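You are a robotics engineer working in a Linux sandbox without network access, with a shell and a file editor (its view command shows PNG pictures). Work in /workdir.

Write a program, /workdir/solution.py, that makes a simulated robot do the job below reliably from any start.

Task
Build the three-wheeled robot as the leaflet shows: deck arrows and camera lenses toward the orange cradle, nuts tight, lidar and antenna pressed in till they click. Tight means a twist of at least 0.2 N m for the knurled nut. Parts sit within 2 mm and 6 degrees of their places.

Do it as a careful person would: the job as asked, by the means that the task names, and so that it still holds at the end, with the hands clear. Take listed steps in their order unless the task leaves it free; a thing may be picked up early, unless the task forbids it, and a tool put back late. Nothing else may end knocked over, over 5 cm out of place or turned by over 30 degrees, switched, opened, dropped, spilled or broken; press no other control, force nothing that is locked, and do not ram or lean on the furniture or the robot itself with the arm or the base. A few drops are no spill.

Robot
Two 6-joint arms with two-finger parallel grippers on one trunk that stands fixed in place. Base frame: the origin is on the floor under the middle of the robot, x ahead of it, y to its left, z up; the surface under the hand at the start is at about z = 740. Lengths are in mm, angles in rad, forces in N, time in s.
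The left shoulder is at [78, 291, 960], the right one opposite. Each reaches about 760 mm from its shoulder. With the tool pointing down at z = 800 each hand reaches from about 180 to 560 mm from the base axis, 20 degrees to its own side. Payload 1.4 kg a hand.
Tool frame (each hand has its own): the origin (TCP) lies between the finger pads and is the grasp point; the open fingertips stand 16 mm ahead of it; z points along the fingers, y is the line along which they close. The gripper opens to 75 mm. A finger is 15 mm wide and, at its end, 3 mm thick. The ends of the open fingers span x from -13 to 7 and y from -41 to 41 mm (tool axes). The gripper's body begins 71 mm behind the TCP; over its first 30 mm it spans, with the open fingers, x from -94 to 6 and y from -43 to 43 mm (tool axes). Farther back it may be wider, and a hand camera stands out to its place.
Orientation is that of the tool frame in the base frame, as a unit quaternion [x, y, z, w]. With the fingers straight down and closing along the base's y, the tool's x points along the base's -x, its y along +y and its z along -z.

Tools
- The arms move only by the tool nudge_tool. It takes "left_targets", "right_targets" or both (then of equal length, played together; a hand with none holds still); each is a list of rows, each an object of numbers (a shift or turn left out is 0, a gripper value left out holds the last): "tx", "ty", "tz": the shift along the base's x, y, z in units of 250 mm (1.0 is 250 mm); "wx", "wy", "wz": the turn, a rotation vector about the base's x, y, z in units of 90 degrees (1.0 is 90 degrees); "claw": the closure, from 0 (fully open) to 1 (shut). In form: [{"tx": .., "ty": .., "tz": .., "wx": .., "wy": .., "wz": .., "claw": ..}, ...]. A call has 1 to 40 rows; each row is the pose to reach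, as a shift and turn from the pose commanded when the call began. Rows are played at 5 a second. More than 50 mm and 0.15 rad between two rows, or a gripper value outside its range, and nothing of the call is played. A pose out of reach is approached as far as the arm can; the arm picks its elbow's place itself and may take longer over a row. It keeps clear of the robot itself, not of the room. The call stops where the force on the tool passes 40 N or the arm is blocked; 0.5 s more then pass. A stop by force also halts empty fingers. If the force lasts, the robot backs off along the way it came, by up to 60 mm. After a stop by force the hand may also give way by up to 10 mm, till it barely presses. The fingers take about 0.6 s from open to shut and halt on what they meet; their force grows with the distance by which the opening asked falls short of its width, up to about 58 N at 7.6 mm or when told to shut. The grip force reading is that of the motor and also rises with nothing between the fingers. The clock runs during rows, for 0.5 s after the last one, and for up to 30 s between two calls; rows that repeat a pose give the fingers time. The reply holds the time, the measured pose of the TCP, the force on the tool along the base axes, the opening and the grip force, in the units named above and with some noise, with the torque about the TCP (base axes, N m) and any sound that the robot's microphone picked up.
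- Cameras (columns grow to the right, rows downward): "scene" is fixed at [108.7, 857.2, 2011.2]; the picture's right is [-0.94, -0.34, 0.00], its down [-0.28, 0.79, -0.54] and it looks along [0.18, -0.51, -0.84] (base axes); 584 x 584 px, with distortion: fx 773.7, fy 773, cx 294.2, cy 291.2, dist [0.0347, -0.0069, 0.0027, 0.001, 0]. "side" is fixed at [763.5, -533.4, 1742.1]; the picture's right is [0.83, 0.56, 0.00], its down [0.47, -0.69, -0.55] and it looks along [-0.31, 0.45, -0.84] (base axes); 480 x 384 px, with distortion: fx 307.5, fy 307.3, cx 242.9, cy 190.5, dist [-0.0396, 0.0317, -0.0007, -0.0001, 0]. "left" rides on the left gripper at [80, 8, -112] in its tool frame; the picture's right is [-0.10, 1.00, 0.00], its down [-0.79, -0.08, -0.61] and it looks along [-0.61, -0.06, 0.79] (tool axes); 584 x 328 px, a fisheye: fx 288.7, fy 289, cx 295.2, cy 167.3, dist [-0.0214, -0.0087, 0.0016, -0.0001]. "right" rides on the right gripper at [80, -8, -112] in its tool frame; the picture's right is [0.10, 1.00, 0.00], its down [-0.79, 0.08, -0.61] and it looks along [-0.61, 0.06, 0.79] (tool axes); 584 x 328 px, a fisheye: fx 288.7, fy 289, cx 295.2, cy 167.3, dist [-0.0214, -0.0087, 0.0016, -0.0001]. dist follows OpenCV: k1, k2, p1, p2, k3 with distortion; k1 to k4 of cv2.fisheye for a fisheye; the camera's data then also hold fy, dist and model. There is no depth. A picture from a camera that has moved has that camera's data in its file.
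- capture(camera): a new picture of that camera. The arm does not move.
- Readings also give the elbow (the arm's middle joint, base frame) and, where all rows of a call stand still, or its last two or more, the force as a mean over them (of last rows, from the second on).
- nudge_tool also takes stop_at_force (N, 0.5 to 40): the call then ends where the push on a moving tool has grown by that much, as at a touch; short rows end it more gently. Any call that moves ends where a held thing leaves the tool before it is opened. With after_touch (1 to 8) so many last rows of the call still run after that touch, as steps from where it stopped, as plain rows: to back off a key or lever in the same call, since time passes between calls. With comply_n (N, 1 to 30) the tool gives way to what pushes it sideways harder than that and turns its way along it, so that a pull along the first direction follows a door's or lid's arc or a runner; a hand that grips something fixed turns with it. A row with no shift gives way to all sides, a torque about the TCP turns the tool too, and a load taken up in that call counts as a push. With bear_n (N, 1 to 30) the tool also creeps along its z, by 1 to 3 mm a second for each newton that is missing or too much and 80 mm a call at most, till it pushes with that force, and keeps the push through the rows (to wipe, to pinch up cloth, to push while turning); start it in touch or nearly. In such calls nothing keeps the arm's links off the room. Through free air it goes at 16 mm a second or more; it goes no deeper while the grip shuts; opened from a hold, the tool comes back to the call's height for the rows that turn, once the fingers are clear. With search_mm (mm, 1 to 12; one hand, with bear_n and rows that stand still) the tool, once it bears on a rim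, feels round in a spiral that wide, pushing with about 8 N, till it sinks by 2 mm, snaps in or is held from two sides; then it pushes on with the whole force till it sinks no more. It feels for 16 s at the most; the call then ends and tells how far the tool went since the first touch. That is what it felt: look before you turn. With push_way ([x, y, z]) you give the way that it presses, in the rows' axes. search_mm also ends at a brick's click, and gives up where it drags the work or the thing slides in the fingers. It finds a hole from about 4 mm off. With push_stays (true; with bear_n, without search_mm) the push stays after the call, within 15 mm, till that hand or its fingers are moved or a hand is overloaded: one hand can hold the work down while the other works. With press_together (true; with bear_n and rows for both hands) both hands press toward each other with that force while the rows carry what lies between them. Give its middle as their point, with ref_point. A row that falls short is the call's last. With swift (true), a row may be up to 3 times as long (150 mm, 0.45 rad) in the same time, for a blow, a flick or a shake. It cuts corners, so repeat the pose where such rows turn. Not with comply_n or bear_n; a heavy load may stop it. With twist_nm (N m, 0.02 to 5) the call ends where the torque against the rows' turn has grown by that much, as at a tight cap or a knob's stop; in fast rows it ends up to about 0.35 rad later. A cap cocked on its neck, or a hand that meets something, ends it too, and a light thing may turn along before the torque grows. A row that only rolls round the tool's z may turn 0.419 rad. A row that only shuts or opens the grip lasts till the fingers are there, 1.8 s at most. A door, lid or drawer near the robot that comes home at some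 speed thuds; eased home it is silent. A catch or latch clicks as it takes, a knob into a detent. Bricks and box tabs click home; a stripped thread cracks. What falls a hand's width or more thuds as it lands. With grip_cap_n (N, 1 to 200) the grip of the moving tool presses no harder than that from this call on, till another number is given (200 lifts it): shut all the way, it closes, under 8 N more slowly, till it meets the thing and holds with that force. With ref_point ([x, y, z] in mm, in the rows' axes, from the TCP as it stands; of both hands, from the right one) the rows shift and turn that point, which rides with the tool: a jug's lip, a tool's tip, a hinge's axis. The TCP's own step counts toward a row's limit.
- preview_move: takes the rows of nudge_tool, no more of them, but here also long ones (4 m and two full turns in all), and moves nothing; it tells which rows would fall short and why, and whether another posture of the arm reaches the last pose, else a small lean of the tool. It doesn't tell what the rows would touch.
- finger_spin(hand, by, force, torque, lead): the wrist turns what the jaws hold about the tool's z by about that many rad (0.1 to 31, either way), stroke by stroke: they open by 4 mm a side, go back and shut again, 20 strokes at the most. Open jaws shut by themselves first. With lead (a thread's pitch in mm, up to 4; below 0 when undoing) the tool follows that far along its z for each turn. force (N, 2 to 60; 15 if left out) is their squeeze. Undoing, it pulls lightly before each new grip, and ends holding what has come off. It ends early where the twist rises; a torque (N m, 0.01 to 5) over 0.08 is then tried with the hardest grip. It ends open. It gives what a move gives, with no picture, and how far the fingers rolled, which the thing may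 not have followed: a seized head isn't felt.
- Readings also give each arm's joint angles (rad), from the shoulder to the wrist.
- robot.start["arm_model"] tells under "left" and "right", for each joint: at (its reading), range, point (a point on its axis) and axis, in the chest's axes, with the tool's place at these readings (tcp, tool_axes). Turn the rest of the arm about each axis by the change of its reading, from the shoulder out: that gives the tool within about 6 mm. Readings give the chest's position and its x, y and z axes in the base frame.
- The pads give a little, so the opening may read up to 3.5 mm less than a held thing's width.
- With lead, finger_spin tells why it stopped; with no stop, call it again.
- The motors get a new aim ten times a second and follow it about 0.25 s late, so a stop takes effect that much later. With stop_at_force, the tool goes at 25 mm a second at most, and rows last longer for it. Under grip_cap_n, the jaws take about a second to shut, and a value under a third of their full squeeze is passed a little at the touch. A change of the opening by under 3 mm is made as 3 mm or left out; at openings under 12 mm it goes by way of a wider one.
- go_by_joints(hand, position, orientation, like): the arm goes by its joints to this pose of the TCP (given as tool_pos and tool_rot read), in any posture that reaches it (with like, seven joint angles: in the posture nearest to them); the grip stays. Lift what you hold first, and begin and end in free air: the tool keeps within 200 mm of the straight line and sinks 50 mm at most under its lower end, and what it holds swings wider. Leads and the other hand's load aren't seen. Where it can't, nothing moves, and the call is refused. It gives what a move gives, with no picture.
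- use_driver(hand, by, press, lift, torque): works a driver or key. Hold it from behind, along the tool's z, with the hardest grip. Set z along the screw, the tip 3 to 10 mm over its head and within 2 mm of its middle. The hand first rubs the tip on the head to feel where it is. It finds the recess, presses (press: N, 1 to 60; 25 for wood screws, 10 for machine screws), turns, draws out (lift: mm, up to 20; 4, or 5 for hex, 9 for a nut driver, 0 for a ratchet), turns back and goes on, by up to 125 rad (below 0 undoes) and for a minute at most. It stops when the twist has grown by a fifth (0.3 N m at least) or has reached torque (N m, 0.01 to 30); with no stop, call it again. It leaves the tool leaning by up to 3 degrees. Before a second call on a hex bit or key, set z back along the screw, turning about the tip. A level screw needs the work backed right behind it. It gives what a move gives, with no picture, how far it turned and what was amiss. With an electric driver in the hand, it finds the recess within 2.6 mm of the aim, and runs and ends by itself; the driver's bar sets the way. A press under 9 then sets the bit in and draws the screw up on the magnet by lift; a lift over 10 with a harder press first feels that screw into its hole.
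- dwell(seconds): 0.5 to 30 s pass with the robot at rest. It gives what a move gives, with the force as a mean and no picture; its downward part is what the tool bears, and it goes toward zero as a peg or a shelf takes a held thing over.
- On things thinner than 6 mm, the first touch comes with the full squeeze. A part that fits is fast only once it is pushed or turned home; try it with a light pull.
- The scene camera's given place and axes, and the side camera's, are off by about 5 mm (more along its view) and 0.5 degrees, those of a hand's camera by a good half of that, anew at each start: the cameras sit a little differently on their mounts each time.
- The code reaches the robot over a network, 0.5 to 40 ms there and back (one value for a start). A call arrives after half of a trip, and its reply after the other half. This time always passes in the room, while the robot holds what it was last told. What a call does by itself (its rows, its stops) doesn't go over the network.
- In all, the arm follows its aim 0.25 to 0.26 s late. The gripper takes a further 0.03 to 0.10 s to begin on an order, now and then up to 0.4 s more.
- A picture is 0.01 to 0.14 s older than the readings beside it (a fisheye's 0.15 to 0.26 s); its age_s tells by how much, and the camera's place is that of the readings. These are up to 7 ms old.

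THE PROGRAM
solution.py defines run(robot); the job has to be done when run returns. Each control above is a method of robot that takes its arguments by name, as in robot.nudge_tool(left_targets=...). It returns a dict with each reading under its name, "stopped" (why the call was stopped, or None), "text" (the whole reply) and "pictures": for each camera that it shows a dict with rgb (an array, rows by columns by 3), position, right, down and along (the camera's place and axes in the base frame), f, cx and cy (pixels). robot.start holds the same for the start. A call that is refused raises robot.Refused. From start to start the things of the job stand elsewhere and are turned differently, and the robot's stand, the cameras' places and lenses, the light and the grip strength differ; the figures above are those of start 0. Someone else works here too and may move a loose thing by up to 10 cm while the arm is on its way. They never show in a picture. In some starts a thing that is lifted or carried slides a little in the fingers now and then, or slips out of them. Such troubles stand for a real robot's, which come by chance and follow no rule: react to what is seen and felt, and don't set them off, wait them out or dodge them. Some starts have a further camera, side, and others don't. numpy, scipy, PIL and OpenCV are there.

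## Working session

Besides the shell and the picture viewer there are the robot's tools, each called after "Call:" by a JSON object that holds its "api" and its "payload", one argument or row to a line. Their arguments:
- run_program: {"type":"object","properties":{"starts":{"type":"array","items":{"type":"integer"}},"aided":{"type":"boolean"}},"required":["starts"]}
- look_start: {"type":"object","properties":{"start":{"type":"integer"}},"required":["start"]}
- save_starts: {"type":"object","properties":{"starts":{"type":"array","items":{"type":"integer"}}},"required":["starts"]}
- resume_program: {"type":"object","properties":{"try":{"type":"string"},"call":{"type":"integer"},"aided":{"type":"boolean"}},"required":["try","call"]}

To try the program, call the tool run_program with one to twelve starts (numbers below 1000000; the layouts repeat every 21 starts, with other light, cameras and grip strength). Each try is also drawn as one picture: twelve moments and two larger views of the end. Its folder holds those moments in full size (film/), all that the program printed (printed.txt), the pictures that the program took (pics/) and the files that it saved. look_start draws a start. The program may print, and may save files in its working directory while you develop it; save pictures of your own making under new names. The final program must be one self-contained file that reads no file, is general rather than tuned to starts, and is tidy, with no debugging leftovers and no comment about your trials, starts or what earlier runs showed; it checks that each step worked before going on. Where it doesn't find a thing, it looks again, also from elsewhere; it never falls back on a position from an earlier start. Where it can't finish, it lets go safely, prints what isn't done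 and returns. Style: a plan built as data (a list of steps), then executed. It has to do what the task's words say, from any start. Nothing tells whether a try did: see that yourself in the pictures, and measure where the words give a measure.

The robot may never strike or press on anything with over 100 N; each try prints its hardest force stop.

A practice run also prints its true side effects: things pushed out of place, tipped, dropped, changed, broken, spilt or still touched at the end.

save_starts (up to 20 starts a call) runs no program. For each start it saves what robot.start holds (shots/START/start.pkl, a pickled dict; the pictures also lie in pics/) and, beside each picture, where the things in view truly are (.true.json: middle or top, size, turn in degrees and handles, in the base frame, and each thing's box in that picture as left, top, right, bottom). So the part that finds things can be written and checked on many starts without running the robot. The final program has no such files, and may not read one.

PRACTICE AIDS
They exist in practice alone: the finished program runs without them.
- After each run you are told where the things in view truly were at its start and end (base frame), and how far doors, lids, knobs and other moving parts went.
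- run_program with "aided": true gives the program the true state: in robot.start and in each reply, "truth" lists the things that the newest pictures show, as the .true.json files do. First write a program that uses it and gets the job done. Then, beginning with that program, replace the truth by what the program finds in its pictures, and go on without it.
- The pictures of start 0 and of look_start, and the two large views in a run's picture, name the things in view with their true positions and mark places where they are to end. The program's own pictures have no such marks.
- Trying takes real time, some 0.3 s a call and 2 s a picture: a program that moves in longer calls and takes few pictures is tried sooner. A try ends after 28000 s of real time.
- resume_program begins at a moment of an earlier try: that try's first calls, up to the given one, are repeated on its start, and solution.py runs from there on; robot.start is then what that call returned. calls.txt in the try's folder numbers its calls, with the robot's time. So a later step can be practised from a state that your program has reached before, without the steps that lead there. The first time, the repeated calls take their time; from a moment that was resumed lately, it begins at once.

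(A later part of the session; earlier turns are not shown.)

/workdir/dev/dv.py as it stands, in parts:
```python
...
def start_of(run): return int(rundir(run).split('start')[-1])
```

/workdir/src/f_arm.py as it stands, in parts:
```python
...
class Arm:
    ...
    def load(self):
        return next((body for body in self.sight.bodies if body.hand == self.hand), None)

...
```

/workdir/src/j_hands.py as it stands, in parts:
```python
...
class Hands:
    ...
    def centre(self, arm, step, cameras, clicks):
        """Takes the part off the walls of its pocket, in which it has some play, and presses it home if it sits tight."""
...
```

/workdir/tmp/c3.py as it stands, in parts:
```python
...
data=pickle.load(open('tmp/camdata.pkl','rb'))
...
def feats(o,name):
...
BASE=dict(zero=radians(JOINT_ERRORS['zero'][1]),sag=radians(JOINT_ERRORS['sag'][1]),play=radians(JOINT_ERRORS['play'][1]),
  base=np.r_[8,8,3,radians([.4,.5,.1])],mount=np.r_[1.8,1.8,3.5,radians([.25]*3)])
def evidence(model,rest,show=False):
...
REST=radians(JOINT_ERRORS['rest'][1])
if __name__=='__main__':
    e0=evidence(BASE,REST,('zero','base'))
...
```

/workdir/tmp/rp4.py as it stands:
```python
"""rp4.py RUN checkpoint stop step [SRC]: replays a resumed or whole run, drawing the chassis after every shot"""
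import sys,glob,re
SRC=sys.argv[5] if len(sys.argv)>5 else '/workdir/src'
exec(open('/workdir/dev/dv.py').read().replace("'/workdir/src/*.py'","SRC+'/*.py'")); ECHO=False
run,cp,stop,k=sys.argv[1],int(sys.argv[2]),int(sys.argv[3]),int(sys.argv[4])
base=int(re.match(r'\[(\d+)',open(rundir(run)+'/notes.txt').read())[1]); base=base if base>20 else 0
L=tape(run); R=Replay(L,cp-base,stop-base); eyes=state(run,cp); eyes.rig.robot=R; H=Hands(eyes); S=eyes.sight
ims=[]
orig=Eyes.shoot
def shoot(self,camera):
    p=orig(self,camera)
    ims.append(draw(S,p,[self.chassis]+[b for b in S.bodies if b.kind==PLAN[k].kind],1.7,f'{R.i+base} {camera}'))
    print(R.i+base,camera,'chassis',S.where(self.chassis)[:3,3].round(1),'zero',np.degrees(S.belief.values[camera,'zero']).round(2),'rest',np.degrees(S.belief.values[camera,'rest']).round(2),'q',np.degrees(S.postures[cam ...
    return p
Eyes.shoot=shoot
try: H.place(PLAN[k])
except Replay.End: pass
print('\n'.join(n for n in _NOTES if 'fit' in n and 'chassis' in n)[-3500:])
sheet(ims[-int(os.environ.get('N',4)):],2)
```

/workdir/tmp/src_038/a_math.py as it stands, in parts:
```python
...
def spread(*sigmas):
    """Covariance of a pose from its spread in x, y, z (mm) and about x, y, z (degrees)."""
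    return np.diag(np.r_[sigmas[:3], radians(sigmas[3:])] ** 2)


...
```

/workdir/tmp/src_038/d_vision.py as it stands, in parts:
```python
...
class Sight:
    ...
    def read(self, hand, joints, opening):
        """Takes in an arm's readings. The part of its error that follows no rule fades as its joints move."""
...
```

```bash
cd /workdir; export OMP_NUM_THREADS=1; cat > tmp/c4.py <<'EOF'
exec(open('/workdir/tmp/c3.py').read().split("if __name__")[0])
def resid(model,rest,which):
    run,h,obs=data[which]
    A=np.vstack([np.hstack([feats(o,n)*s for n,s in model.items()]) for o in obs]); y=np.concatenate([o['y'] for o in obs])
    Ns=[o['R']+(o['J']*rest**2)@o['J'].T+o['Jc']@spread(.4,.4,.1,.03,.03,.25)@o['Jc'].T for o in obs]
    N=block_diag(*Ns); K=A@A.T+N; a=np.linalg.solve(K,y); x=A.T@a; r=(y-A@x).reshape(-1,6)
    print(run,h,'chi2/n',y@a/len(y),'ev',-.5*(y@a+np.linalg.slogdet(K)[1]))
    for (n,s),v in zip(model.items(),x.reshape(-1,6)): print(' ',n,np.round(v*s*(np.repeat([1,57.3],3) if n in('base','mount') or n[:4]=='link' else 57.3),2))
    for o,e,n in zip(obs,r,Ns): print('   ',np.degrees(o['q']).round(),e[:3].round(1),np.degrees(e[3:]).round(2),'joint',np.degrees(np.linalg.solve(o['J'],e)).round(2),'chi2',round(e@np.linalg.solve(n,e),1))
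resid(BASE,REST,8)
resid({**BASE,'zero':BASE['zero']*3,'mount':BASE['mount']*4,'base':BASE['base']*3,'sag':BASE['sag']*3},REST,8)
resid(BASE,REST,6);resid(BASE,REST,7)
EOF
python tmp/c4.py | sed 's/  */ /g'
```

```text
037 left chi2/n 3.315413937218241 ev 68.08857738790084
 zero [ 0.1 -1.34 1.91 -7.68 0.3 1.42]
 sag [ 0. 0.09 -0.05 0.05 -0.18 0. ]
 play [-0.01 0.15 -0.02 0.12 -0.12 0.09]
 base [-15.29 1.41 5.58 0.4 0.48 0. ]
 mount [-1.46 -1.46 2.25 0.19 0.1 0.16]
 [-34. -9. 100. 68. -0. 0.] [-1.1 0.7 1. ] [ 0.42 0.54 -0.2 ] joint [-0.09 0.16 -0.24 0.75 0.02 0.12] chi2 5.5
 [-25. 37. 65. 65. -4. -73.] [-2.2 1.1 1.9] [ 0.11 0.35 -0.07] joint [ 0.02 -0.38 0.19 0.54 0.08 0.07] chi2 10.8
 [-29. 42. 53. 77. 9. -8.] [ 0.9 1.2 -0.8] [ 0.33 0.03 -0.07] joint [ 0.12 0.22 -0.14 0.14 -0.22 0.26] chi2 6.2
 [-11. 36. 68. 71. 23. 62.] [-0.3 0.1 -0.7] [ 0.12 0.45 -0.28] joint [-0.02 0.22 -0.16 0.52 0.03 0.29] chi2 3.9
 [ 7. 38. 94. 37. 3. 7.] [-0.5 -0.3 0.6] [ 0.01 -0.14 -0.32] joint [-0.1 -0.27 0.27 -0.13 0.08 0.21] chi2 5.8
 [ 22. 27. 103. 40. 6. 19.] [-0.3 0.7 0.2] [ 0.29 -0.04 0.08] joint [ 0.07 -0.1 0.09 -0.14 -0.25 0.06] chi2 2.6
 [ 18. 39. 111. -13. 16. 35.] [-2.1 0.3 0.2] [-0.05 0.02 0.34] joint [ 0.14 -0.27 0.44 -0.18 -0.13 -0.17] chi2 1.5
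 [-32. 64. 51. 34. 3. 32.] [ 2.6 -0.7 -3.5] [-0.3 -0.78 0.86] joint [ 0.11 0.71 -0.52 -1.03 -0.58 -0.51] chi2 47.4
 [-33. 57. 62. 25. 1. 31.] [-1.4 -1.6 -0.9] [-0.1 0.09 0.44] joint [-0.17 0.15 -0.1 -0.04 -0.3 -0.54] chi2 5.4
 [ 44. 34. 111. 11. 36. 30.] [-3.3 -2. -0.1] [-0.32 0.67 0.39] joint [ 0.09 -0.18 0.41 0.39 -0.36 -0.17] chi2 4.3
 [ 40. 30. 122. -8. 28. 30.] [-3.6 -1.5 -0.5] [-0.15 0.55 0.59] joint [ 0.12 -0.19 0.5 0.11 -0.5 -0.2 ] chi2 6.4
 [-1. 28. 87. 58. 10. 75.] [-0.8 -1.8 1.4] [ 0.1 0.37 -0.47] joint [-0.28 -0.21 0.01 0.61 -0.05 0.21] chi2 12.6
 [41. 38. 96. 30. 29. 34.] [-1.9 -0.8 0. ] [-0.14 0.12 0.05] joint [ 0.11 -0.24 0.43 0.02 0.05 0.05] chi2 1.3
 [-15. 51. 71. 39. -18. -76.] [-1.3 -3.2 0.4] [-0.04 -0.13 -0.06] joint [-0.4 -0.19 0.25 -0.1 -0.13 -0.33] chi2 14.7
 [-16. 43. 76. 18. 23. 17.] [-0.2 0.7 0.2] [0.15 0.06 0.38] joint [ 0.06 -0.02 -0.01 0.08 -0.33 -0.13] chi2 1.9
 [-17. 39. 85. 8. 22. 18.] [-1.3 -0.2 7.9] [-0.41 0.13 -0.32] joint [ 0.06 -0.98 -0.31 1.24 0.56 -0.13] chi2 130.5
 [21. 49. 75. 41. 18. 38.] [-0. 0.7 0.8] [ 0.14 -0.25 0.32] joint [ 0.11 -0.17 0.08 -0.26 -0.12 -0.19] chi2 3.7
 [-39. 37. 95. 30. 9. 17.] [-3.1 -0.5 -0.2] [0.18 0.45 0.07] joint [-0.27 -0.09 0.27 0.22 -0.01 -0.37] chi2 10.9
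 [-11. 56. 60. 42. 41. 79.] [ 4.2 -0. -0.7] [-0.47 -0.75 0.24] joint [ 0.13 0.54 -0.65 -0.93 0.24 -0.33] chi2 34.1
 [-21. 62. 51. 59. -39. -78.] [ 3.9 2.7 -1.8] [ 0.16 -0.74 -0.69] joint [ 0.32 0.14 0.14 -1.8 -0.17 1.38] chi2 42.3
037 left chi2/n 2.896800704112995 ev 71.71879443113232
 zero [ 0. -2.05 3.86 -7.96 0.37 1.35]
 sag [ 0. 0.14 -0.4 0.15 -0.28 0. ]
 play [ 0. 0.14 -0.02 0.12 -0.1 0.08]
 base [-14.7 2.44 6.87 0.49 0.59 0. ]
 mount [-1.57 -1.86 2.57 0.24 0.19 0.17]
 [-34. -9. 100. 68. -0. 0.] [-0.8 -0.1 0.5] [ 0.59 0.77 -0.21] joint [-0.22 0.47 -0.31 0.81 -0.05 0.03] chi2 11.8
 [-25. 37. 65. 65. -4. -73.] [-2.3 0.9 1.5] [ 0.17 0.32 -0.07] joint [-0.02 -0.39 0.27 0.48 0. 0.05] chi2 10.0
 [-29. 42. 53. 77. 9. -8.] [ 1.1 1.1 -0.8] [ 0.31 -0.03 -0.06] joint [ 0.12 0.22 -0.18 0.12 -0.23 0.25] chi2 6.0
 [-11. 36. 68. 71. 23. 62.] [-0.4 0.1 -0.6] [ 0.11 0.5 -0.31] joint [-0.02 0.24 -0.22 0.61 0.05 0.31] chi2 4.4
 [ 7. 38. 94. 37. 3. 7.] [ 0.1 -0.3 0.4] [-0.05 -0.2 -0.32] joint [-0.09 -0.19 0.15 -0.14 0.15 0.19] chi2 5.1
 [ 22. 27. 103. 40. 6. 19.] [-0. 0.8 -0.3] [ 0.15 -0.04 0.08] joint [ 0.1 0.04 -0. -0.13 -0.11 0.06] chi2 1.7
 [ 18. 39. 111. -13. 16. 35.] [-1.3 0.5 0.1] [-0.03 -0.15 0.36] joint [ 0.14 -0.16 0.33 -0.35 -0.12 -0.2 ] chi2 2.0
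 [-32. 64. 51. 34. 3. 32.] [ 2.5 -0.6 -3. ] [-0.27 -0.79 0.86] joint [ 0.11 0.63 -0.48 -0.99 -0.61 -0.5 ] chi2 40.0
 [-33. 57. 62. 25. 1. 31.] [-1.5 -1.5 -0.7] [-0.06 0.09 0.44] joint [-0.18 0.11 -0.08 -0. -0.33 -0.53] chi2 5.2
 [ 44. 34. 111. 11. 36. 30.] [-2.9 -1. -0.6] [-0.28 0.52 0.4 ] joint [ 0.18 -0.01 0.26 0.24 -0.25 -0.13] chi2 3.9
 [ 40. 30. 122. -8. 28. 30.] [-2.8 -0.4 -1. ] [-0.11 0.37 0.61] joint [ 0.21 0.02 0.31 -0.08 -0.38 -0.21] chi2 8.0
 [-1. 28. 87. 58. 10. 75.] [-0.8 -1.9 0.8] [ 0.03 0.54 -0.48] joint [-0.28 -0.1 -0.07 0.74 0.02 0.2 ] chi2 14.2
 [41. 38. 96. 30. 29. 34.] [-2.1 -0.3 -0.7] [-0.21 0.06 0.04] joint [ 0.19 -0.13 0.42 -0.06 0.17 0.1 ] chi2 1.7
 [-15. 51. 71. 39. -18. -76.] [-1.3 -3.4 0.5] [-0. -0.2 -0.05] joint [-0.43 -0.22 0.28 -0.15 -0.2 -0.35] chi2 16.4
 [-16. 43. 76. 18. 23. 17.] [-0.9 1. -0.8] [0.18 0.16 0.39] joint [ 0.06 -0.04 0.26 -0.06 -0.33 -0.13] chi2 3.1
 [-17. 39. 85. 8. 22. 18.] [-1.9 0.1 7.1] [-0.38 0.19 -0.3 ] joint [ 0.06 -0.99 -0.09 1.1 0.54 -0.13] chi2 117.1
 [21. 49. 75. 41. 18. 38.] [-0.3 0.7 0.5] [ 0.06 -0.26 0.3 ] joint [ 0.14 -0.2 0.2 -0.32 -0.03 -0.17] chi2 2.9
 [-39. 37. 95. 30. 9. 17.] [-2.3 -1.6 0. ] [0.15 0.35 0.06] joint [-0.32 0.08 -0.08 0.31 -0.06 -0.39] chi2 8.8
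 [-11. 56. 60. 42. 41. 79.] [ 4. 0.4 -0.6] [-0.43 -0.75 0.25] joint [ 0.16 0.49 -0.55 -0.94 0.21 -0.28] chi2 31.0
 [-21. 62. 51. 59. -39. -78.] [ 3.9 2.3 -1.2] [ 0.18 -0.8 -0.72] joint [ 0.27 0.1 0.08 -1.73 -0.21 1.36] chi2 36.9
031 left chi2/n 1.7839597564281118 ev 163.22177350774882
 zero [-0.82 0.46 0.54 -1.83 -0.22 1.09]
 sag [ 0. -0.01 0.01 0.02 -0.35 0. ]
 play [-0.04 -0.06 -0.09 0.12 0.07 0.26]
 base [-4.82 7.13 0.3 0.21 -0.17 -0.02]
 mount [ 0.66 -0.56 0.88 -0.2 0.14 0.09]
 [-35. -9. 100. 68. -0. -0.] [0.9 2.1 0.8] [ 0.39 -0.16 -0.74] joint [ 0.08 -0.05 -0.09 0.21 -0.08 0.91] chi2 7.2
 [-14. 16. 108. 18. 25. -74.] [-0.5 2.8 -2.3] [ 0.17 -0.48 -1.25] joint [ 0.27 0.42 -0.25 0.03 0.74 1.49] chi2 21.3
 [-31. 48. 45. 75. -18. 20.] [2.4 1.9 0.6] [ 0.17 0.46 -1.2 ] joint [ 0.1 0.1 -0.15 0.11 0.39 1.31] chi2 17.2
 [-11. 33. 71. 53. 17. 69.] [ 3.8 0.9 -1.3] [-0.13 -0.26 -0.9 ] joint [ 0.23 0.42 -0.39 -0.01 0.53 1.05] chi2 11.0
 [-10. 10. 106. 58. -1. -21.] [ 0.7 2.9 -0.8] [ 0.19 -0.1 -0.94] joint [ 0.16 0.14 -0.04 -0.19 -0.05 1.12] chi2 9.6
 [29. 34. 72. 70. 1. 12.] [ 1.7 1.1 -3.4] [ 0.31 -1.1 -0.55] joint [-0.09 -0.24 0.65 -1.51 0.3 0.45] chi2 10.8
 [-29. 14. 139. -1. -26. -40.] [2.6 4.7 0.5] [-0.08 -0.17 -1. ] joint [ 0.92 -0.16 0.22 -1.08 0.92 1.87] chi2 13.0
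 [-24. 42. 73. 24. -6. -9.] [-1.2 -0.1 1.8] [ 0.41 0. -0.09] joint [-0.17 -0.22 -0.03 0.4 -0.33 0.19] chi2 7.2
 [-22. 40. 77. 19. 1. -1.] [-2. -3.4 4. ] [-0.34 0.02 0.52] joint [-0.32 -0.43 -0.21 0.53 -0.36 -0.82] chi2 36.8
 [-30. 58. 48. 49. -37. -52.] [ 0.1 -1.3 -2.6] [ 0.39 -0.32 0.43] joint [-0.21 0.23 0.04 -0.08 -0.73 -0.45] chi2 11.5
 [ 10. 26. 103. 39. 43. -30.] [-1.9 -2.6 -0.5] [-0.16 0.36 0.75] joint [-0.12 -0.58 1.23 -1.08 -0.12 -1.18] chi2 8.1
 [-16. 30. 79. 49. 12. 59.] [-1.6 0.4 -0.2] [-0.24 0.17 0.61] joint [ 0.08 -0.11 0.12 -0.03 0.05 -0.6 ] chi2 5.9
 [-18. 27. 82. 56. 17. 83.] [-2.2 0.5 -1.2] [0.01 0.27 0.65] joint [-0.04 -0.13 0.4 -0.21 -0.12 -0.71] chi2 5.1
 [-24. 15. 108. 39. -7. 96.] [-0.9 -0.1 -0.1] [-0.18 0.06 0.46] joint [-0.11 0.04 -0.14 0.17 -0.01 -0.61] chi2 3.3
 [-41. 27. 88. 49. -28. -81.] [ 0.8 -2. 0.2] [0.01 0.29 0.44] joint [-0.09 0.52 -0.81 0.82 0.02 -0.63] chi2 4.5
 [-46. 17. 147. -26. -42. 86.] [-0.4 -0.1 -0.7] [-0.4 -0.15 0.41] joint [-0.05 0.18 -0.23 0.07 -0.18 -0.61] chi2 3.7
 [-46. 36. 92. 47. -37. 43.] [-0. -0.4 0.3] [0.12 0.18 0.43] joint [ 0.04 0.34 -0.6 0.78 0.01 -0.49] chi2 2.8
 [-24. 43. 56. 66. -14. -46.] [ 0.8 -0.1 -1.5] [0.01 0.22 0.82] joint [ 0.16 0.17 0.08 0.12 -0.1 -0.67] chi2 12.5
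 [ -8. 23. 97. 61. 17. -76.] [-0.7 -1. -0.7] [-0.08 0.08 0.46] joint [-0.11 -0.29 0.64 -0.45 0.08 -0.6 ] chi2 3.2
 [-4. 24. 96. 43. 26. 86.] [-1.3 1.5 -0.6] [-0.2 -0.11 0.54] joint [ 0.2 -0.21 0.42 -0.52 0.07 -0.43] chi2 5.7
031 right chi2/n 2.005570906359554 ev 104.57597655651459
 zero [-0.56 0.86 -0.7 4.64 2.05 -0.24]
 sag [ 0. 0.01 -0.02 -0.45 0.65 0. ]
 play [ 0. -0.04 0.02 0.21 0. 0.19]
 base [ 5.71 9.04 -4.35 -0.05 -0.19 -0.02]
 mount [ 0.06 1.15 1.96 -0.1 0.38 0.29]
 [ 35. -9. 100. 69. -1. 1.] [ 0.8 1. -2.1] [ 0.5 0.08 -0.38] joint [-0.24 0.07 0.34 -0.62 -0.4 0.26] chi2 5.3
 [ 45. 50. 45. 60. 11. -71.] [-1.6 -0.8 -0.3] [ 0.55 -0.26 -1.06] joint [ 0.01 -0.04 0.02 -0.31 0.21 1.1 ] chi2 14.3
 [44. 52. 36. 73. 10. -4.] [-4.2 2.2 0.3] [-0.13 0.17 -1.25] joint [ 0.25 0.15 -0.31 0.7 0.37 1.5 ] chi2 19.1
 [50. 48. 51. 46. 14. 72.] [ 1.5 2.3 -0.4] [ 0.15 -0.25 -0.93] joint [ 0.06 0.26 -0.4 0.09 0.58 0.83] chi2 9.7
 [ -6. 33. 73. 60. -4. -35.] [-0.8 1.9 -0. ] [-0.28 0.85 -0.39] joint [ 0.22 0.4 -0.29 0.68 0.47 0.54] chi2 11.4
 [ 17. 53. 50. 40. -43. 31.] [-2.3 0.2 2.2] [-0.46 1.14 -1.13] joint [-0.09 -0.64 1.02 0.13 0.63 1.1 ] chi2 19.4
 [ 13. 49. 66. 35. -48. 42.] [-1.3 0.9 -0.1] [ 0.09 0.42 -0.45] joint [ 0.03 -0.41 1.01 -0.73 0.04 0.74] chi2 4.3
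 [ 16. 9. 153. -29. 17. 20.] [ 3.7 -0.4 0.5] [-0.1 0.06 0.86] joint [-0.13 0.54 -0.85 0.12 -0.61 -0.83] chi2 10.7
 [ 17. 17. 154. -37. 18. 21.] [ 3.6 -0.4 0.5] [0.06 0.25 0.6 ] joint [-0.29 0.44 -0.95 0.51 -0.69 -0.61] chi2 6.1
 [50. 48. 63. 22. 12. 15.] [-0.9 -0.9 1.1] [-0.11 -0.26 1.17] joint [ 0.19 -0.49 0.67 -0.5 -0.46 -0.93] chi2 17.9
 [48. 42. 76. 10. 12. 14.] [ 0.4 -2.5 0.9] [-0.22 -0.03 0.94] joint [-0.1 -0.34 0.43 -0.16 -0.64 -0.87] chi2 10.6
 [49. 41. 71. 17. 12. 14.] [ 1.1 -2.1 -1.2] [-0.01 -0.32 0.48] joint [-0.15 -0.36 0.91 -0.91 -0.27 -0.63] chi2 7.2
 [43. 45. 85. 0. -9. -6.] [ 1.4 -1.1 0.3] [-0.12 -0.24 0.46] joint [-0.1 -0.05 0.01 0.01 -0.22 -0.57] chi2 5.2
 [ 43. 46. 65. 21. -12. -10.] [0.7 0.5 0.2] [ 0.22 -0.34 0.95] joint [ 0.1 -0.18 0.26 -0.37 -0.53 -0.68] chi2 9.6
 [ 44. 42. 76. 10. -11. -9.] [ 2.3 -1.9 -0.5] [ 0.11 -0.37 0.49] joint [-0.26 -0.16 0.39 -0.48 -0.43 -0.64] chi2 6.4
```

```bash
cd /workdir; export OMP_NUM_THREADS=1; cat > tmp/c5.py <<'EOF'
exec(open('/workdir/tmp/c4.py').read().split("resid(BASE,REST,8)")[0])
data[:]=[data[8]]; del data[0][2][15]
e0=evidence(BASE,REST,('zero','base')); res=[]
C={}
for j in range(6):
    one=np.eye(6)[j]
    C[f'slope{j+1}']=dict(slope=one*radians(2)); C[f'quad{j+1}']=dict(quad=one*radians(2))
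    for k in (1,2,3,4,6,8): C[f'harm{k} j{j+1}']={f'sin{k}':one*radians(1),f'cos{k}':one*radians(1)}
    C[f'link{j} mm']={f'link{j}':np.r_[8,8,8,0,0,0]}; C[f'link{j} deg']={f'link{j}':np.r_[0,0,0,radians([1.5]*3)]}
    C[f'play{j+1}']=dict(play=BASE['play']+one*radians(.8)); C[f'sag{j+1}']=dict(sag=BASE['sag']*(1+5*one))
for n,m in C.items(): res.append(((evidence({**BASE,**m},REST)-e0).sum().round(1),n))
print(sorted(res,reverse=True)[:14])
for _,n in sorted(res,reverse=True)[:2]: resid({**BASE,**C[n]},REST,0)
EOF
python tmp/c5.py | sed 's/  */ /g'; python tmp/rp4.py 038 216 264 3 tmp/src_038 >/dev/null
```

```text
037 left 19 chi2/n 2.07 zero [ 0.13 -1.17 1.5 -7.61 0.23 1.43] base [-15.28 0.62 6.05 0.37 0.46 0. ]
[(np.float64(21.8), 'link1 mm'), (np.float64(9.2), 'harm1 j2'), (np.float64(8.1), 'harm2 j2'), (np.float64(7.0), 'slope2'), (np.float64(6.9), 'link1 deg'), (np.float64(6.4), 'harm8 j1'), (np.float64(5.7), 'harm3 j2'), (np.float64(5.5), 'harm6 j4'), (np.float64(5.4), 'harm8 j4'), (np.float64(4.7), 'harm4 j4'), (np.float64(3.5), 'harm6 j2'), (np.float64(3.4), 'harm4 j2'), (np.float64(2.8), 'harm6 j1'), (np.float64(2.1), 'link2 deg')]
037 left chi2/n 1.597849984012143 ev 155.72193119731548
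 zero [ 0.19 0.51 0.96 -8.36 0.16 1.54]
 sag [ 0. 0.04 0.04 -0.16 -0.02 0. ]
 play [-0.03 0.03 -0.03 0.16 -0.05 0.14]
 base [-17. 2.9 3.36 0.29 0.52 0.01]
 mount [-1.01 -1.57 2.16 0.08 0.12 0.16]
 link1 [-7.54 -2.32 6.02 0. 0. 0. ]
 [-34. -9. 100. 68. -0. 0.] [ 1.6 -0.6 2.1] [ 0.11 0.34 -0.27] joint [ 0.05 0.64 -0.95 0.66 0.23 0.23] chi2 8.3
 [-25. 37. 65. 65. -4. -73.] [-1.7 1.6 2.1] [-0.07 0.45 -0.18] joint [ 0.13 -0.25 0.06 0.57 0.34 0.22] chi2 8.3
 [-29. 42. 53. 77. 9. -8.] [ 0.5 1.6 -1.1] [ 0.35 0.07 -0.06] joint [ 0.14 0.06 0.22 -0. -0.21 0.27] chi2 7.2
 [-11. 36. 68. 71. 23. 62.] [-1.2 0.4 0.8] [ 0.18 0.26 -0.23] joint [-0.02 -0.15 0.1 0.43 -0.08 0.24] chi2 4.4
 [ 7. 38. 94. 37. 3. 7.] [ 0.3 -0.9 0.3] [ 0.01 -0.07 -0.3 ] joint [-0.19 -0.07 0.01 -0.01 0.04 0.1 ] chi2 3.9
 [ 22. 27. 103. 40. 6. 19.] [ 1.2 0.2 -0.2] [ 0.21 -0.11 -0.02] joint [-0.08 0.13 -0.19 -0.12 -0.16 -0.02] chi2 1.6
 [ 18. 39. 111. -13. 16. 35.] [-1.1 -0.1 0.8] [-0.06 0.01 0.34] joint [ 0.05 -0.23 0.19 0.01 -0.19 -0.24] chi2 2.3
 [-32. 64. 51. 34. 3. 32.] [ 1.2 0.6 -1.4] [-0.3 -0.7 0.83] joint [ 0.16 -0.03 0.43 -1.17 -0.49 -0.47] chi2 16.3
 [-33. 57. 62. 25. 1. 31.] [-1.6 -0.8 0.7] [-0.15 0.08 0.28] joint [-0.11 -0.23 0.23 -0.02 -0.13 -0.41] chi2 7.7
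 [ 44. 34. 111. 11. 36. 30.] [-2.4 -2.6 0.9] [-0.27 0.58 0.35] joint [-0.05 -0.36 0.42 0.37 -0.39 -0.3 ] chi2 3.2
 [ 40. 30. 122. -8. 28. 30.] [-1.8 -1.7 -0.1] [-0.14 0.41 0.38] joint [-0.06 -0.15 0.3 0.14 -0.41 -0.25] chi2 2.7
 [-1. 28. 87. 58. 10. 75.] [ 0.3 -2.2 1.2] [ 0.09 0.19 -0.54] joint [-0.34 -0.11 -0.09 0.42 -0.03 0.23] chi2 11.4
 [41. 38. 96. 30. 29. 34.] [-1.9 -2.1 0.1] [-0.2 0.17 0.05] joint [-0.03 -0.36 0.63 -0.06 0.01 -0.11] chi2 2.6
 [-15. 51. 71. 39. -18. -76.] [-1.3 -2.9 0.7] [-0.22 -0.1 -0.22] joint [-0.33 -0.17 0.22 -0.15 0.13 -0.18] chi2 14.4
 [-16. 43. 76. 18. 23. 17.] [-0.2 0.8 0.1] [0.17 0.22 0.17] joint [ 0.06 0.08 -0.19 0.38 -0.15 0.01] chi2 1.9
 [21. 49. 75. 41. 18. 38.] [-1.2 -0.5 1.2] [ 0.13 -0.14 0.36] joint [ 0.02 -0.46 0.56 -0.37 -0.19 -0.31] chi2 2.4
 [-39. 37. 95. 30. 9. 17.] [-0.8 -0.8 0.4] [0.12 0.29 0.02] joint [-0.12 0.11 -0.25 0.42 0.02 -0.16] chi2 2.3
 [-11. 56. 60. 42. 41. 79.] [ 2.1 0.3 -0.7] [-0.36 -0.57 0.23] joint [ 0.12 0.12 0.11 -1.05 0.17 -0.29] chi2 13.9
 [-21. 62. 51. 59. -39. -78.] [ 3.2 3.5 -1.2] [-0.05 -0.77 -0.72] joint [ 0.42 -0.33 0.97 -2.32 0.03 1.49] chi2 38.9
037 left chi2/n 1.87288739781685 ev 143.14251111810563
 zero [ 0.11 0.19 1.66 -7.56 0.17 1.43]
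 sag [ 0. 0.01 0.03 -0.17 -0.13 0. ]
 play [-0.01 0.07 -0.02 0.16 -0.05 0.12]
 base [-14.77 0.57 5. 0.33 0.54 0. ]
 mount [-1.19 -1.89 2.15 0.13 0.1 0.16]
 sin1 [0. 0.09 0. 0. 0. 0. ]
 cos1 [ 0. -1.32 0. 0. 0. 0. ]
 [-34. -9. 100. 68. -0. 0.] [-1.7 0.5 2.4] [ 0.28 0.5 -0.27] joint [-0.18 0.08 -0.5 0.99 0.09 0.06] chi2 7.3
 [-25. 37. 65. 65. -4. -73.] [-1.9 1.4 1.4] [ 0.03 0.54 -0.19] joint [ 0.09 -0.19 0.07 0.61 0.27 0.2 ] chi2 7.5
 [-29. 42. 53. 77. 9. -8.] [ 1.3 0.9 -1.4] [ 0.37 0.05 -0.07] joint [ 0.1 0.38 -0.28 0.16 -0.25 0.25] chi2 8.9
 [-11. 36. 68. 71. 23. 62.] [-0.5 0.3 -0.1] [ 0.17 0.36 -0.26] joint [-0.02 0.1 -0.11 0.5 -0.04 0.28] chi2 3.2
 [ 7. 38. 94. 37. 3. 7.] [-0.4 0.2 0.5] [ 0.01 -0.02 -0.31] joint [-0.04 -0.15 0.13 0.01 0.08 0.26] chi2 3.4
 [ 22. 27. 103. 40. 6. 19.] [ 0. 1.2 -0. ] [ 0.14 0.03 -0.01] joint [ 0.13 0.09 -0.11 0.02 -0.09 0.18] chi2 1.6
 [ 18. 39. 111. -13. 16. 35.] [-2.5 0.6 1.2] [-0.06 0.1 0.34] joint [ 0.2 -0.44 0.42 0.1 -0.09 -0.11] chi2 3.7
 [-32. 64. 51. 34. 3. 32.] [ 2.5 -0.8 -0.8] [-0.43 -0.97 0.82] joint [ 0.09 0.24 -0.24 -1.08 -0.55 -0.5 ] chi2 21.5
 [-33. 57. 62. 25. 1. 31.] [-1.4 -1.8 0.8] [-0.2 -0.05 0.29] joint [-0.19 -0.15 0.08 -0.09 -0.22 -0.46] chi2 8.6
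 [ 44. 34. 111. 11. 36. 30.] [-3.4 -1.3 1.1] [-0.33 0.66 0.37] joint [ 0.17 -0.28 0.21 0.74 -0.29 -0.07] chi2 4.1
 [ 40. 30. 122. -8. 28. 30.] [-3.6 -1.1 0.4] [-0.24 0.54 0.43] joint [ 0.19 -0.33 0.37 0.49 -0.28 -0.07] chi2 3.1
 [-1. 28. 87. 58. 10. 75.] [-0.5 -1.7 0.6] [ 0.04 0.38 -0.55] joint [-0.26 -0.13 0.05 0.51 0.03 0.3 ] chi2 12.6
 [41. 38. 96. 30. 29. 34.] [-2. -0.2 0.1] [-0.22 0.19 0.04] joint [ 0.17 -0.12 0.19 0.27 0.09 0.12] chi2 1.6
 [-15. 51. 71. 39. -18. -76.] [-1.2 -2.6 1. ] [-0.19 -0.15 -0.2 ] joint [-0.3 -0.22 0.25 -0.17 0.09 -0.16] chi2 12.3
 [-16. 43. 76. 18. 23. 17.] [-0.5 1. -0.3] [0.2 0.23 0.2 ] joint [ 0.07 0.05 -0.04 0.27 -0.19 0.01] chi2 2.2
 [21. 49. 75. 41. 18. 38.] [-0. 1.2 1.3] [ 0.16 -0.23 0.33] joint [ 0.16 -0.15 -0.05 -0.12 -0.12 -0.14] chi2 4.6
 [-39. 37. 95. 30. 9. 17.] [-3.2 -0.4 0.3] [0.22 0.37 0.01] joint [-0.3 -0.19 0.33 0.23 -0.07 -0.31] chi2 11.5
 [-11. 56. 60. 42. 41. 79.] [3.6 0.5 0. ] [-0.41 -0.8 0.25] joint [ 0.16 0.3 -0.33 -1. 0.19 -0.26] chi2 23.5
 [-21. 62. 51. 59. -39. -78.] [ 4.6 2.8 -0.1] [-0.1 -0.96 -0.72] joint [ 0.4 -0.11 0.28 -2.05 0.01 1.47] chi2 42.1
```

```bash
cd /workdir; export OMP_NUM_THREADS=1; cat > tmp/c6.py <<'EOF'
exec(open('/workdir/tmp/c4.py').read().split("resid(BASE,REST,8)")[0])
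del data[8][2][15]
for run in ('035','027','029','031','037'):
    C=pickle.load(open(f'tmp/cam_{run}.pkl','rb'))[0]['C']; st=start_of(run)
    print(run,st,'believed',C[:3,3].round(1),np.degrees(np.arctan2(C[1,0],C[0,0])).round(2),'layout',centre(st))
e0=evidence(BASE,REST)
m={**BASE,'base':np.r_[30,30,15,radians([.4,.5,.1])],'zero':radians([.6,.6,.7,4,3,3])}
print((evidence(m,REST,('zero','base','sag'))-e0).round())
EOF
python tmp/c6.py | sed 's/  */ /g'; sed -n 205,236p src/d_vision.py
```

```text
035 95 believed [424.5 -18.3 740. ] 179.75 layout (425.0, -20.0)
027 11 believed [430. -17.7 740. ] 179.75 layout (425.0, -20.0)
029 16 believed [424.2 -21.5 739.9] 179.9 layout (425.0, -20.0)
031 13 believed [523.4 80.9 740. ] 177.58 layout (525.0, 80.0)
037 115 believed [531.9 82. 740. ] 179.6 layout (525.0, 80.0)
035 left 10 chi2/n 0.46 zero [-0.16 0.31 -0.07 -0.94 -0.53 3.1 ] sag [ 0. 0.02 0.02 -0.24 0. 0. ] base [-7.57 -0.18 -0.72 -0.04 -0.02 -0. ]
035 right 12 chi2/n 0.33 zero [ 0.4 0.21 0.15 -1.75 1.17 2.94] sag [ 0. 0. 0.01 -0.2 0.13 0. ] base [-8. 0.91 -1.22 -0. -0.08 0.01]
027 left 12 chi2/n 0.26 zero [-0.37 0.39 -0.07 -0.88 -0.56 2.54] sag [ 0. 0.03 0.01 -0.21 -0.03 0. ] base [ 0.81 0.61 -0.98 0.01 -0.15 -0.01]
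027 right 16 chi2/n 0.28 zero [ 0.3 0.08 0.07 -1.68 1.2 2.9 ] sag [ 0. 0.01 0.03 -0.14 0.19 0. ] base [-4.43 2.13 -2.09 0.15 -0.1 0.01]
029 left 8 chi2/n 0.44 zero [ 0.28 0.51 -0.09 0.66 1.32 -0.7 ] sag [ 0. 0.01 -0. -0.03 -0.3 0. ] base [2.53 2.86 0.62 0.12 0.09 0.01]
029 right 6 chi2/n 0.35 zero [ 0.03 0.6 0.13 -0.11 0.62 2.02] sag [ 0. 0.01 0.02 -0.11 -0.09 0. ] base [-0.85 -2. -1.16 -0.15 -0.32 0. ]
031 left 20 chi2/n 1.77 zero [-0.83 0.48 0.53 -1.84 -0.22 1.09] sag [ 0. -0.01 0.01 0.02 -0.35 0. ] base [-4.89 7.2 0.43 0.21 -0.17 -0.02]
031 right 15 chi2/n 1.93 zero [-0.56 0.74 -0.73 4.75 2.05 -0.24] sag [ 0. 0.02 -0.02 -0.47 0.62 0. ] base [ 6.01 9.35 -5.48 -0.04 -0.21 -0.02]
037 left 19 chi2/n 1.95 zero [ 0.13 -1.06 1.56 -7.81 0.21 1.44] sag [ 0. 0.08 0.04 -0.16 0.03 0. ] base [-15.51 0.81 7.93 0.34 0.48 0. ]
037 right 13 chi2/n 0.5 zero [-0.59 0.23 0.09 0.34 -1.9 2.81] sag [ 0. 0.01 0.04 -0.11 0.08 0. ] base [ 7.62 -1.39 -2.59 -0.22 -0.24 -0.02]
[-4. -4. -5. -4. -5. -5. -4. -2. 2. -4.]
    def joint_error(self, factors):
        return sum(self.belief.values[block] * factor for block, factor in factors.items())

    def take(self, camera, data):
        picture = Picture(camera, data)
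        if camera in HANDS:
            now = self.postures[camera]
            rest = camera, "rest"
            self.belief.put(picture, self.belief.values[rest], np.diag(radians([0.02] * 6) ** 2), {rest: np.eye(6)})
            factors = {picture if block == rest else block: factor for block, factor in now.factors.items()}
            picture.posture = Posture(camera, now.joints, picture.read_pose, factors)
            picture.fingers = [(body.shape, inverse(picture.read_pose) @ now.tool @ self.belief.values[body])
                               for body in self.fingers[camera]]
        elif camera not in self.belief.values:
            self.belief.put(camera, np.eye(4), spread(5, 5, 8, 0.5, 0.5, 0.5))
        others = [hand for hand in HANDS if hand != camera]
        picture.hands = [(body.shape, self.where(body)) for hand in others for body in self.fingers[hand]]
        picture.links = np.vstack([link_balls(hand, self.joints(hand)) for hand in others])
        picture.balance(self.bench_colour(picture))
        return picture

    def bench_colour(self, picture):
        pixels = np.stack(np.meshgrid(*(np.arange(6, n, 12) for n in picture.size)), -1).reshape(-1, 2)
        pixels = pixels[picture.shows(pixels)]
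        _, material, _ = self.cast(picture, picture.rays(pixels))
        colours = picture.rgb[pixels[:, 1], pixels[:, 0]][material == MATERIAL["bench"]].astype(float)
        if len(colours) > 40:
            level = colours.sum(1)
            middling = (level >= np.percentile(level, 35)) & (level <= np.percentile(level, 70))
            self.bench_colours[picture.camera] = np.median(colours[middling], axis=0) + 1
        return self.bench_colours.get(picture.camera, np.full(3, 125.0))
```

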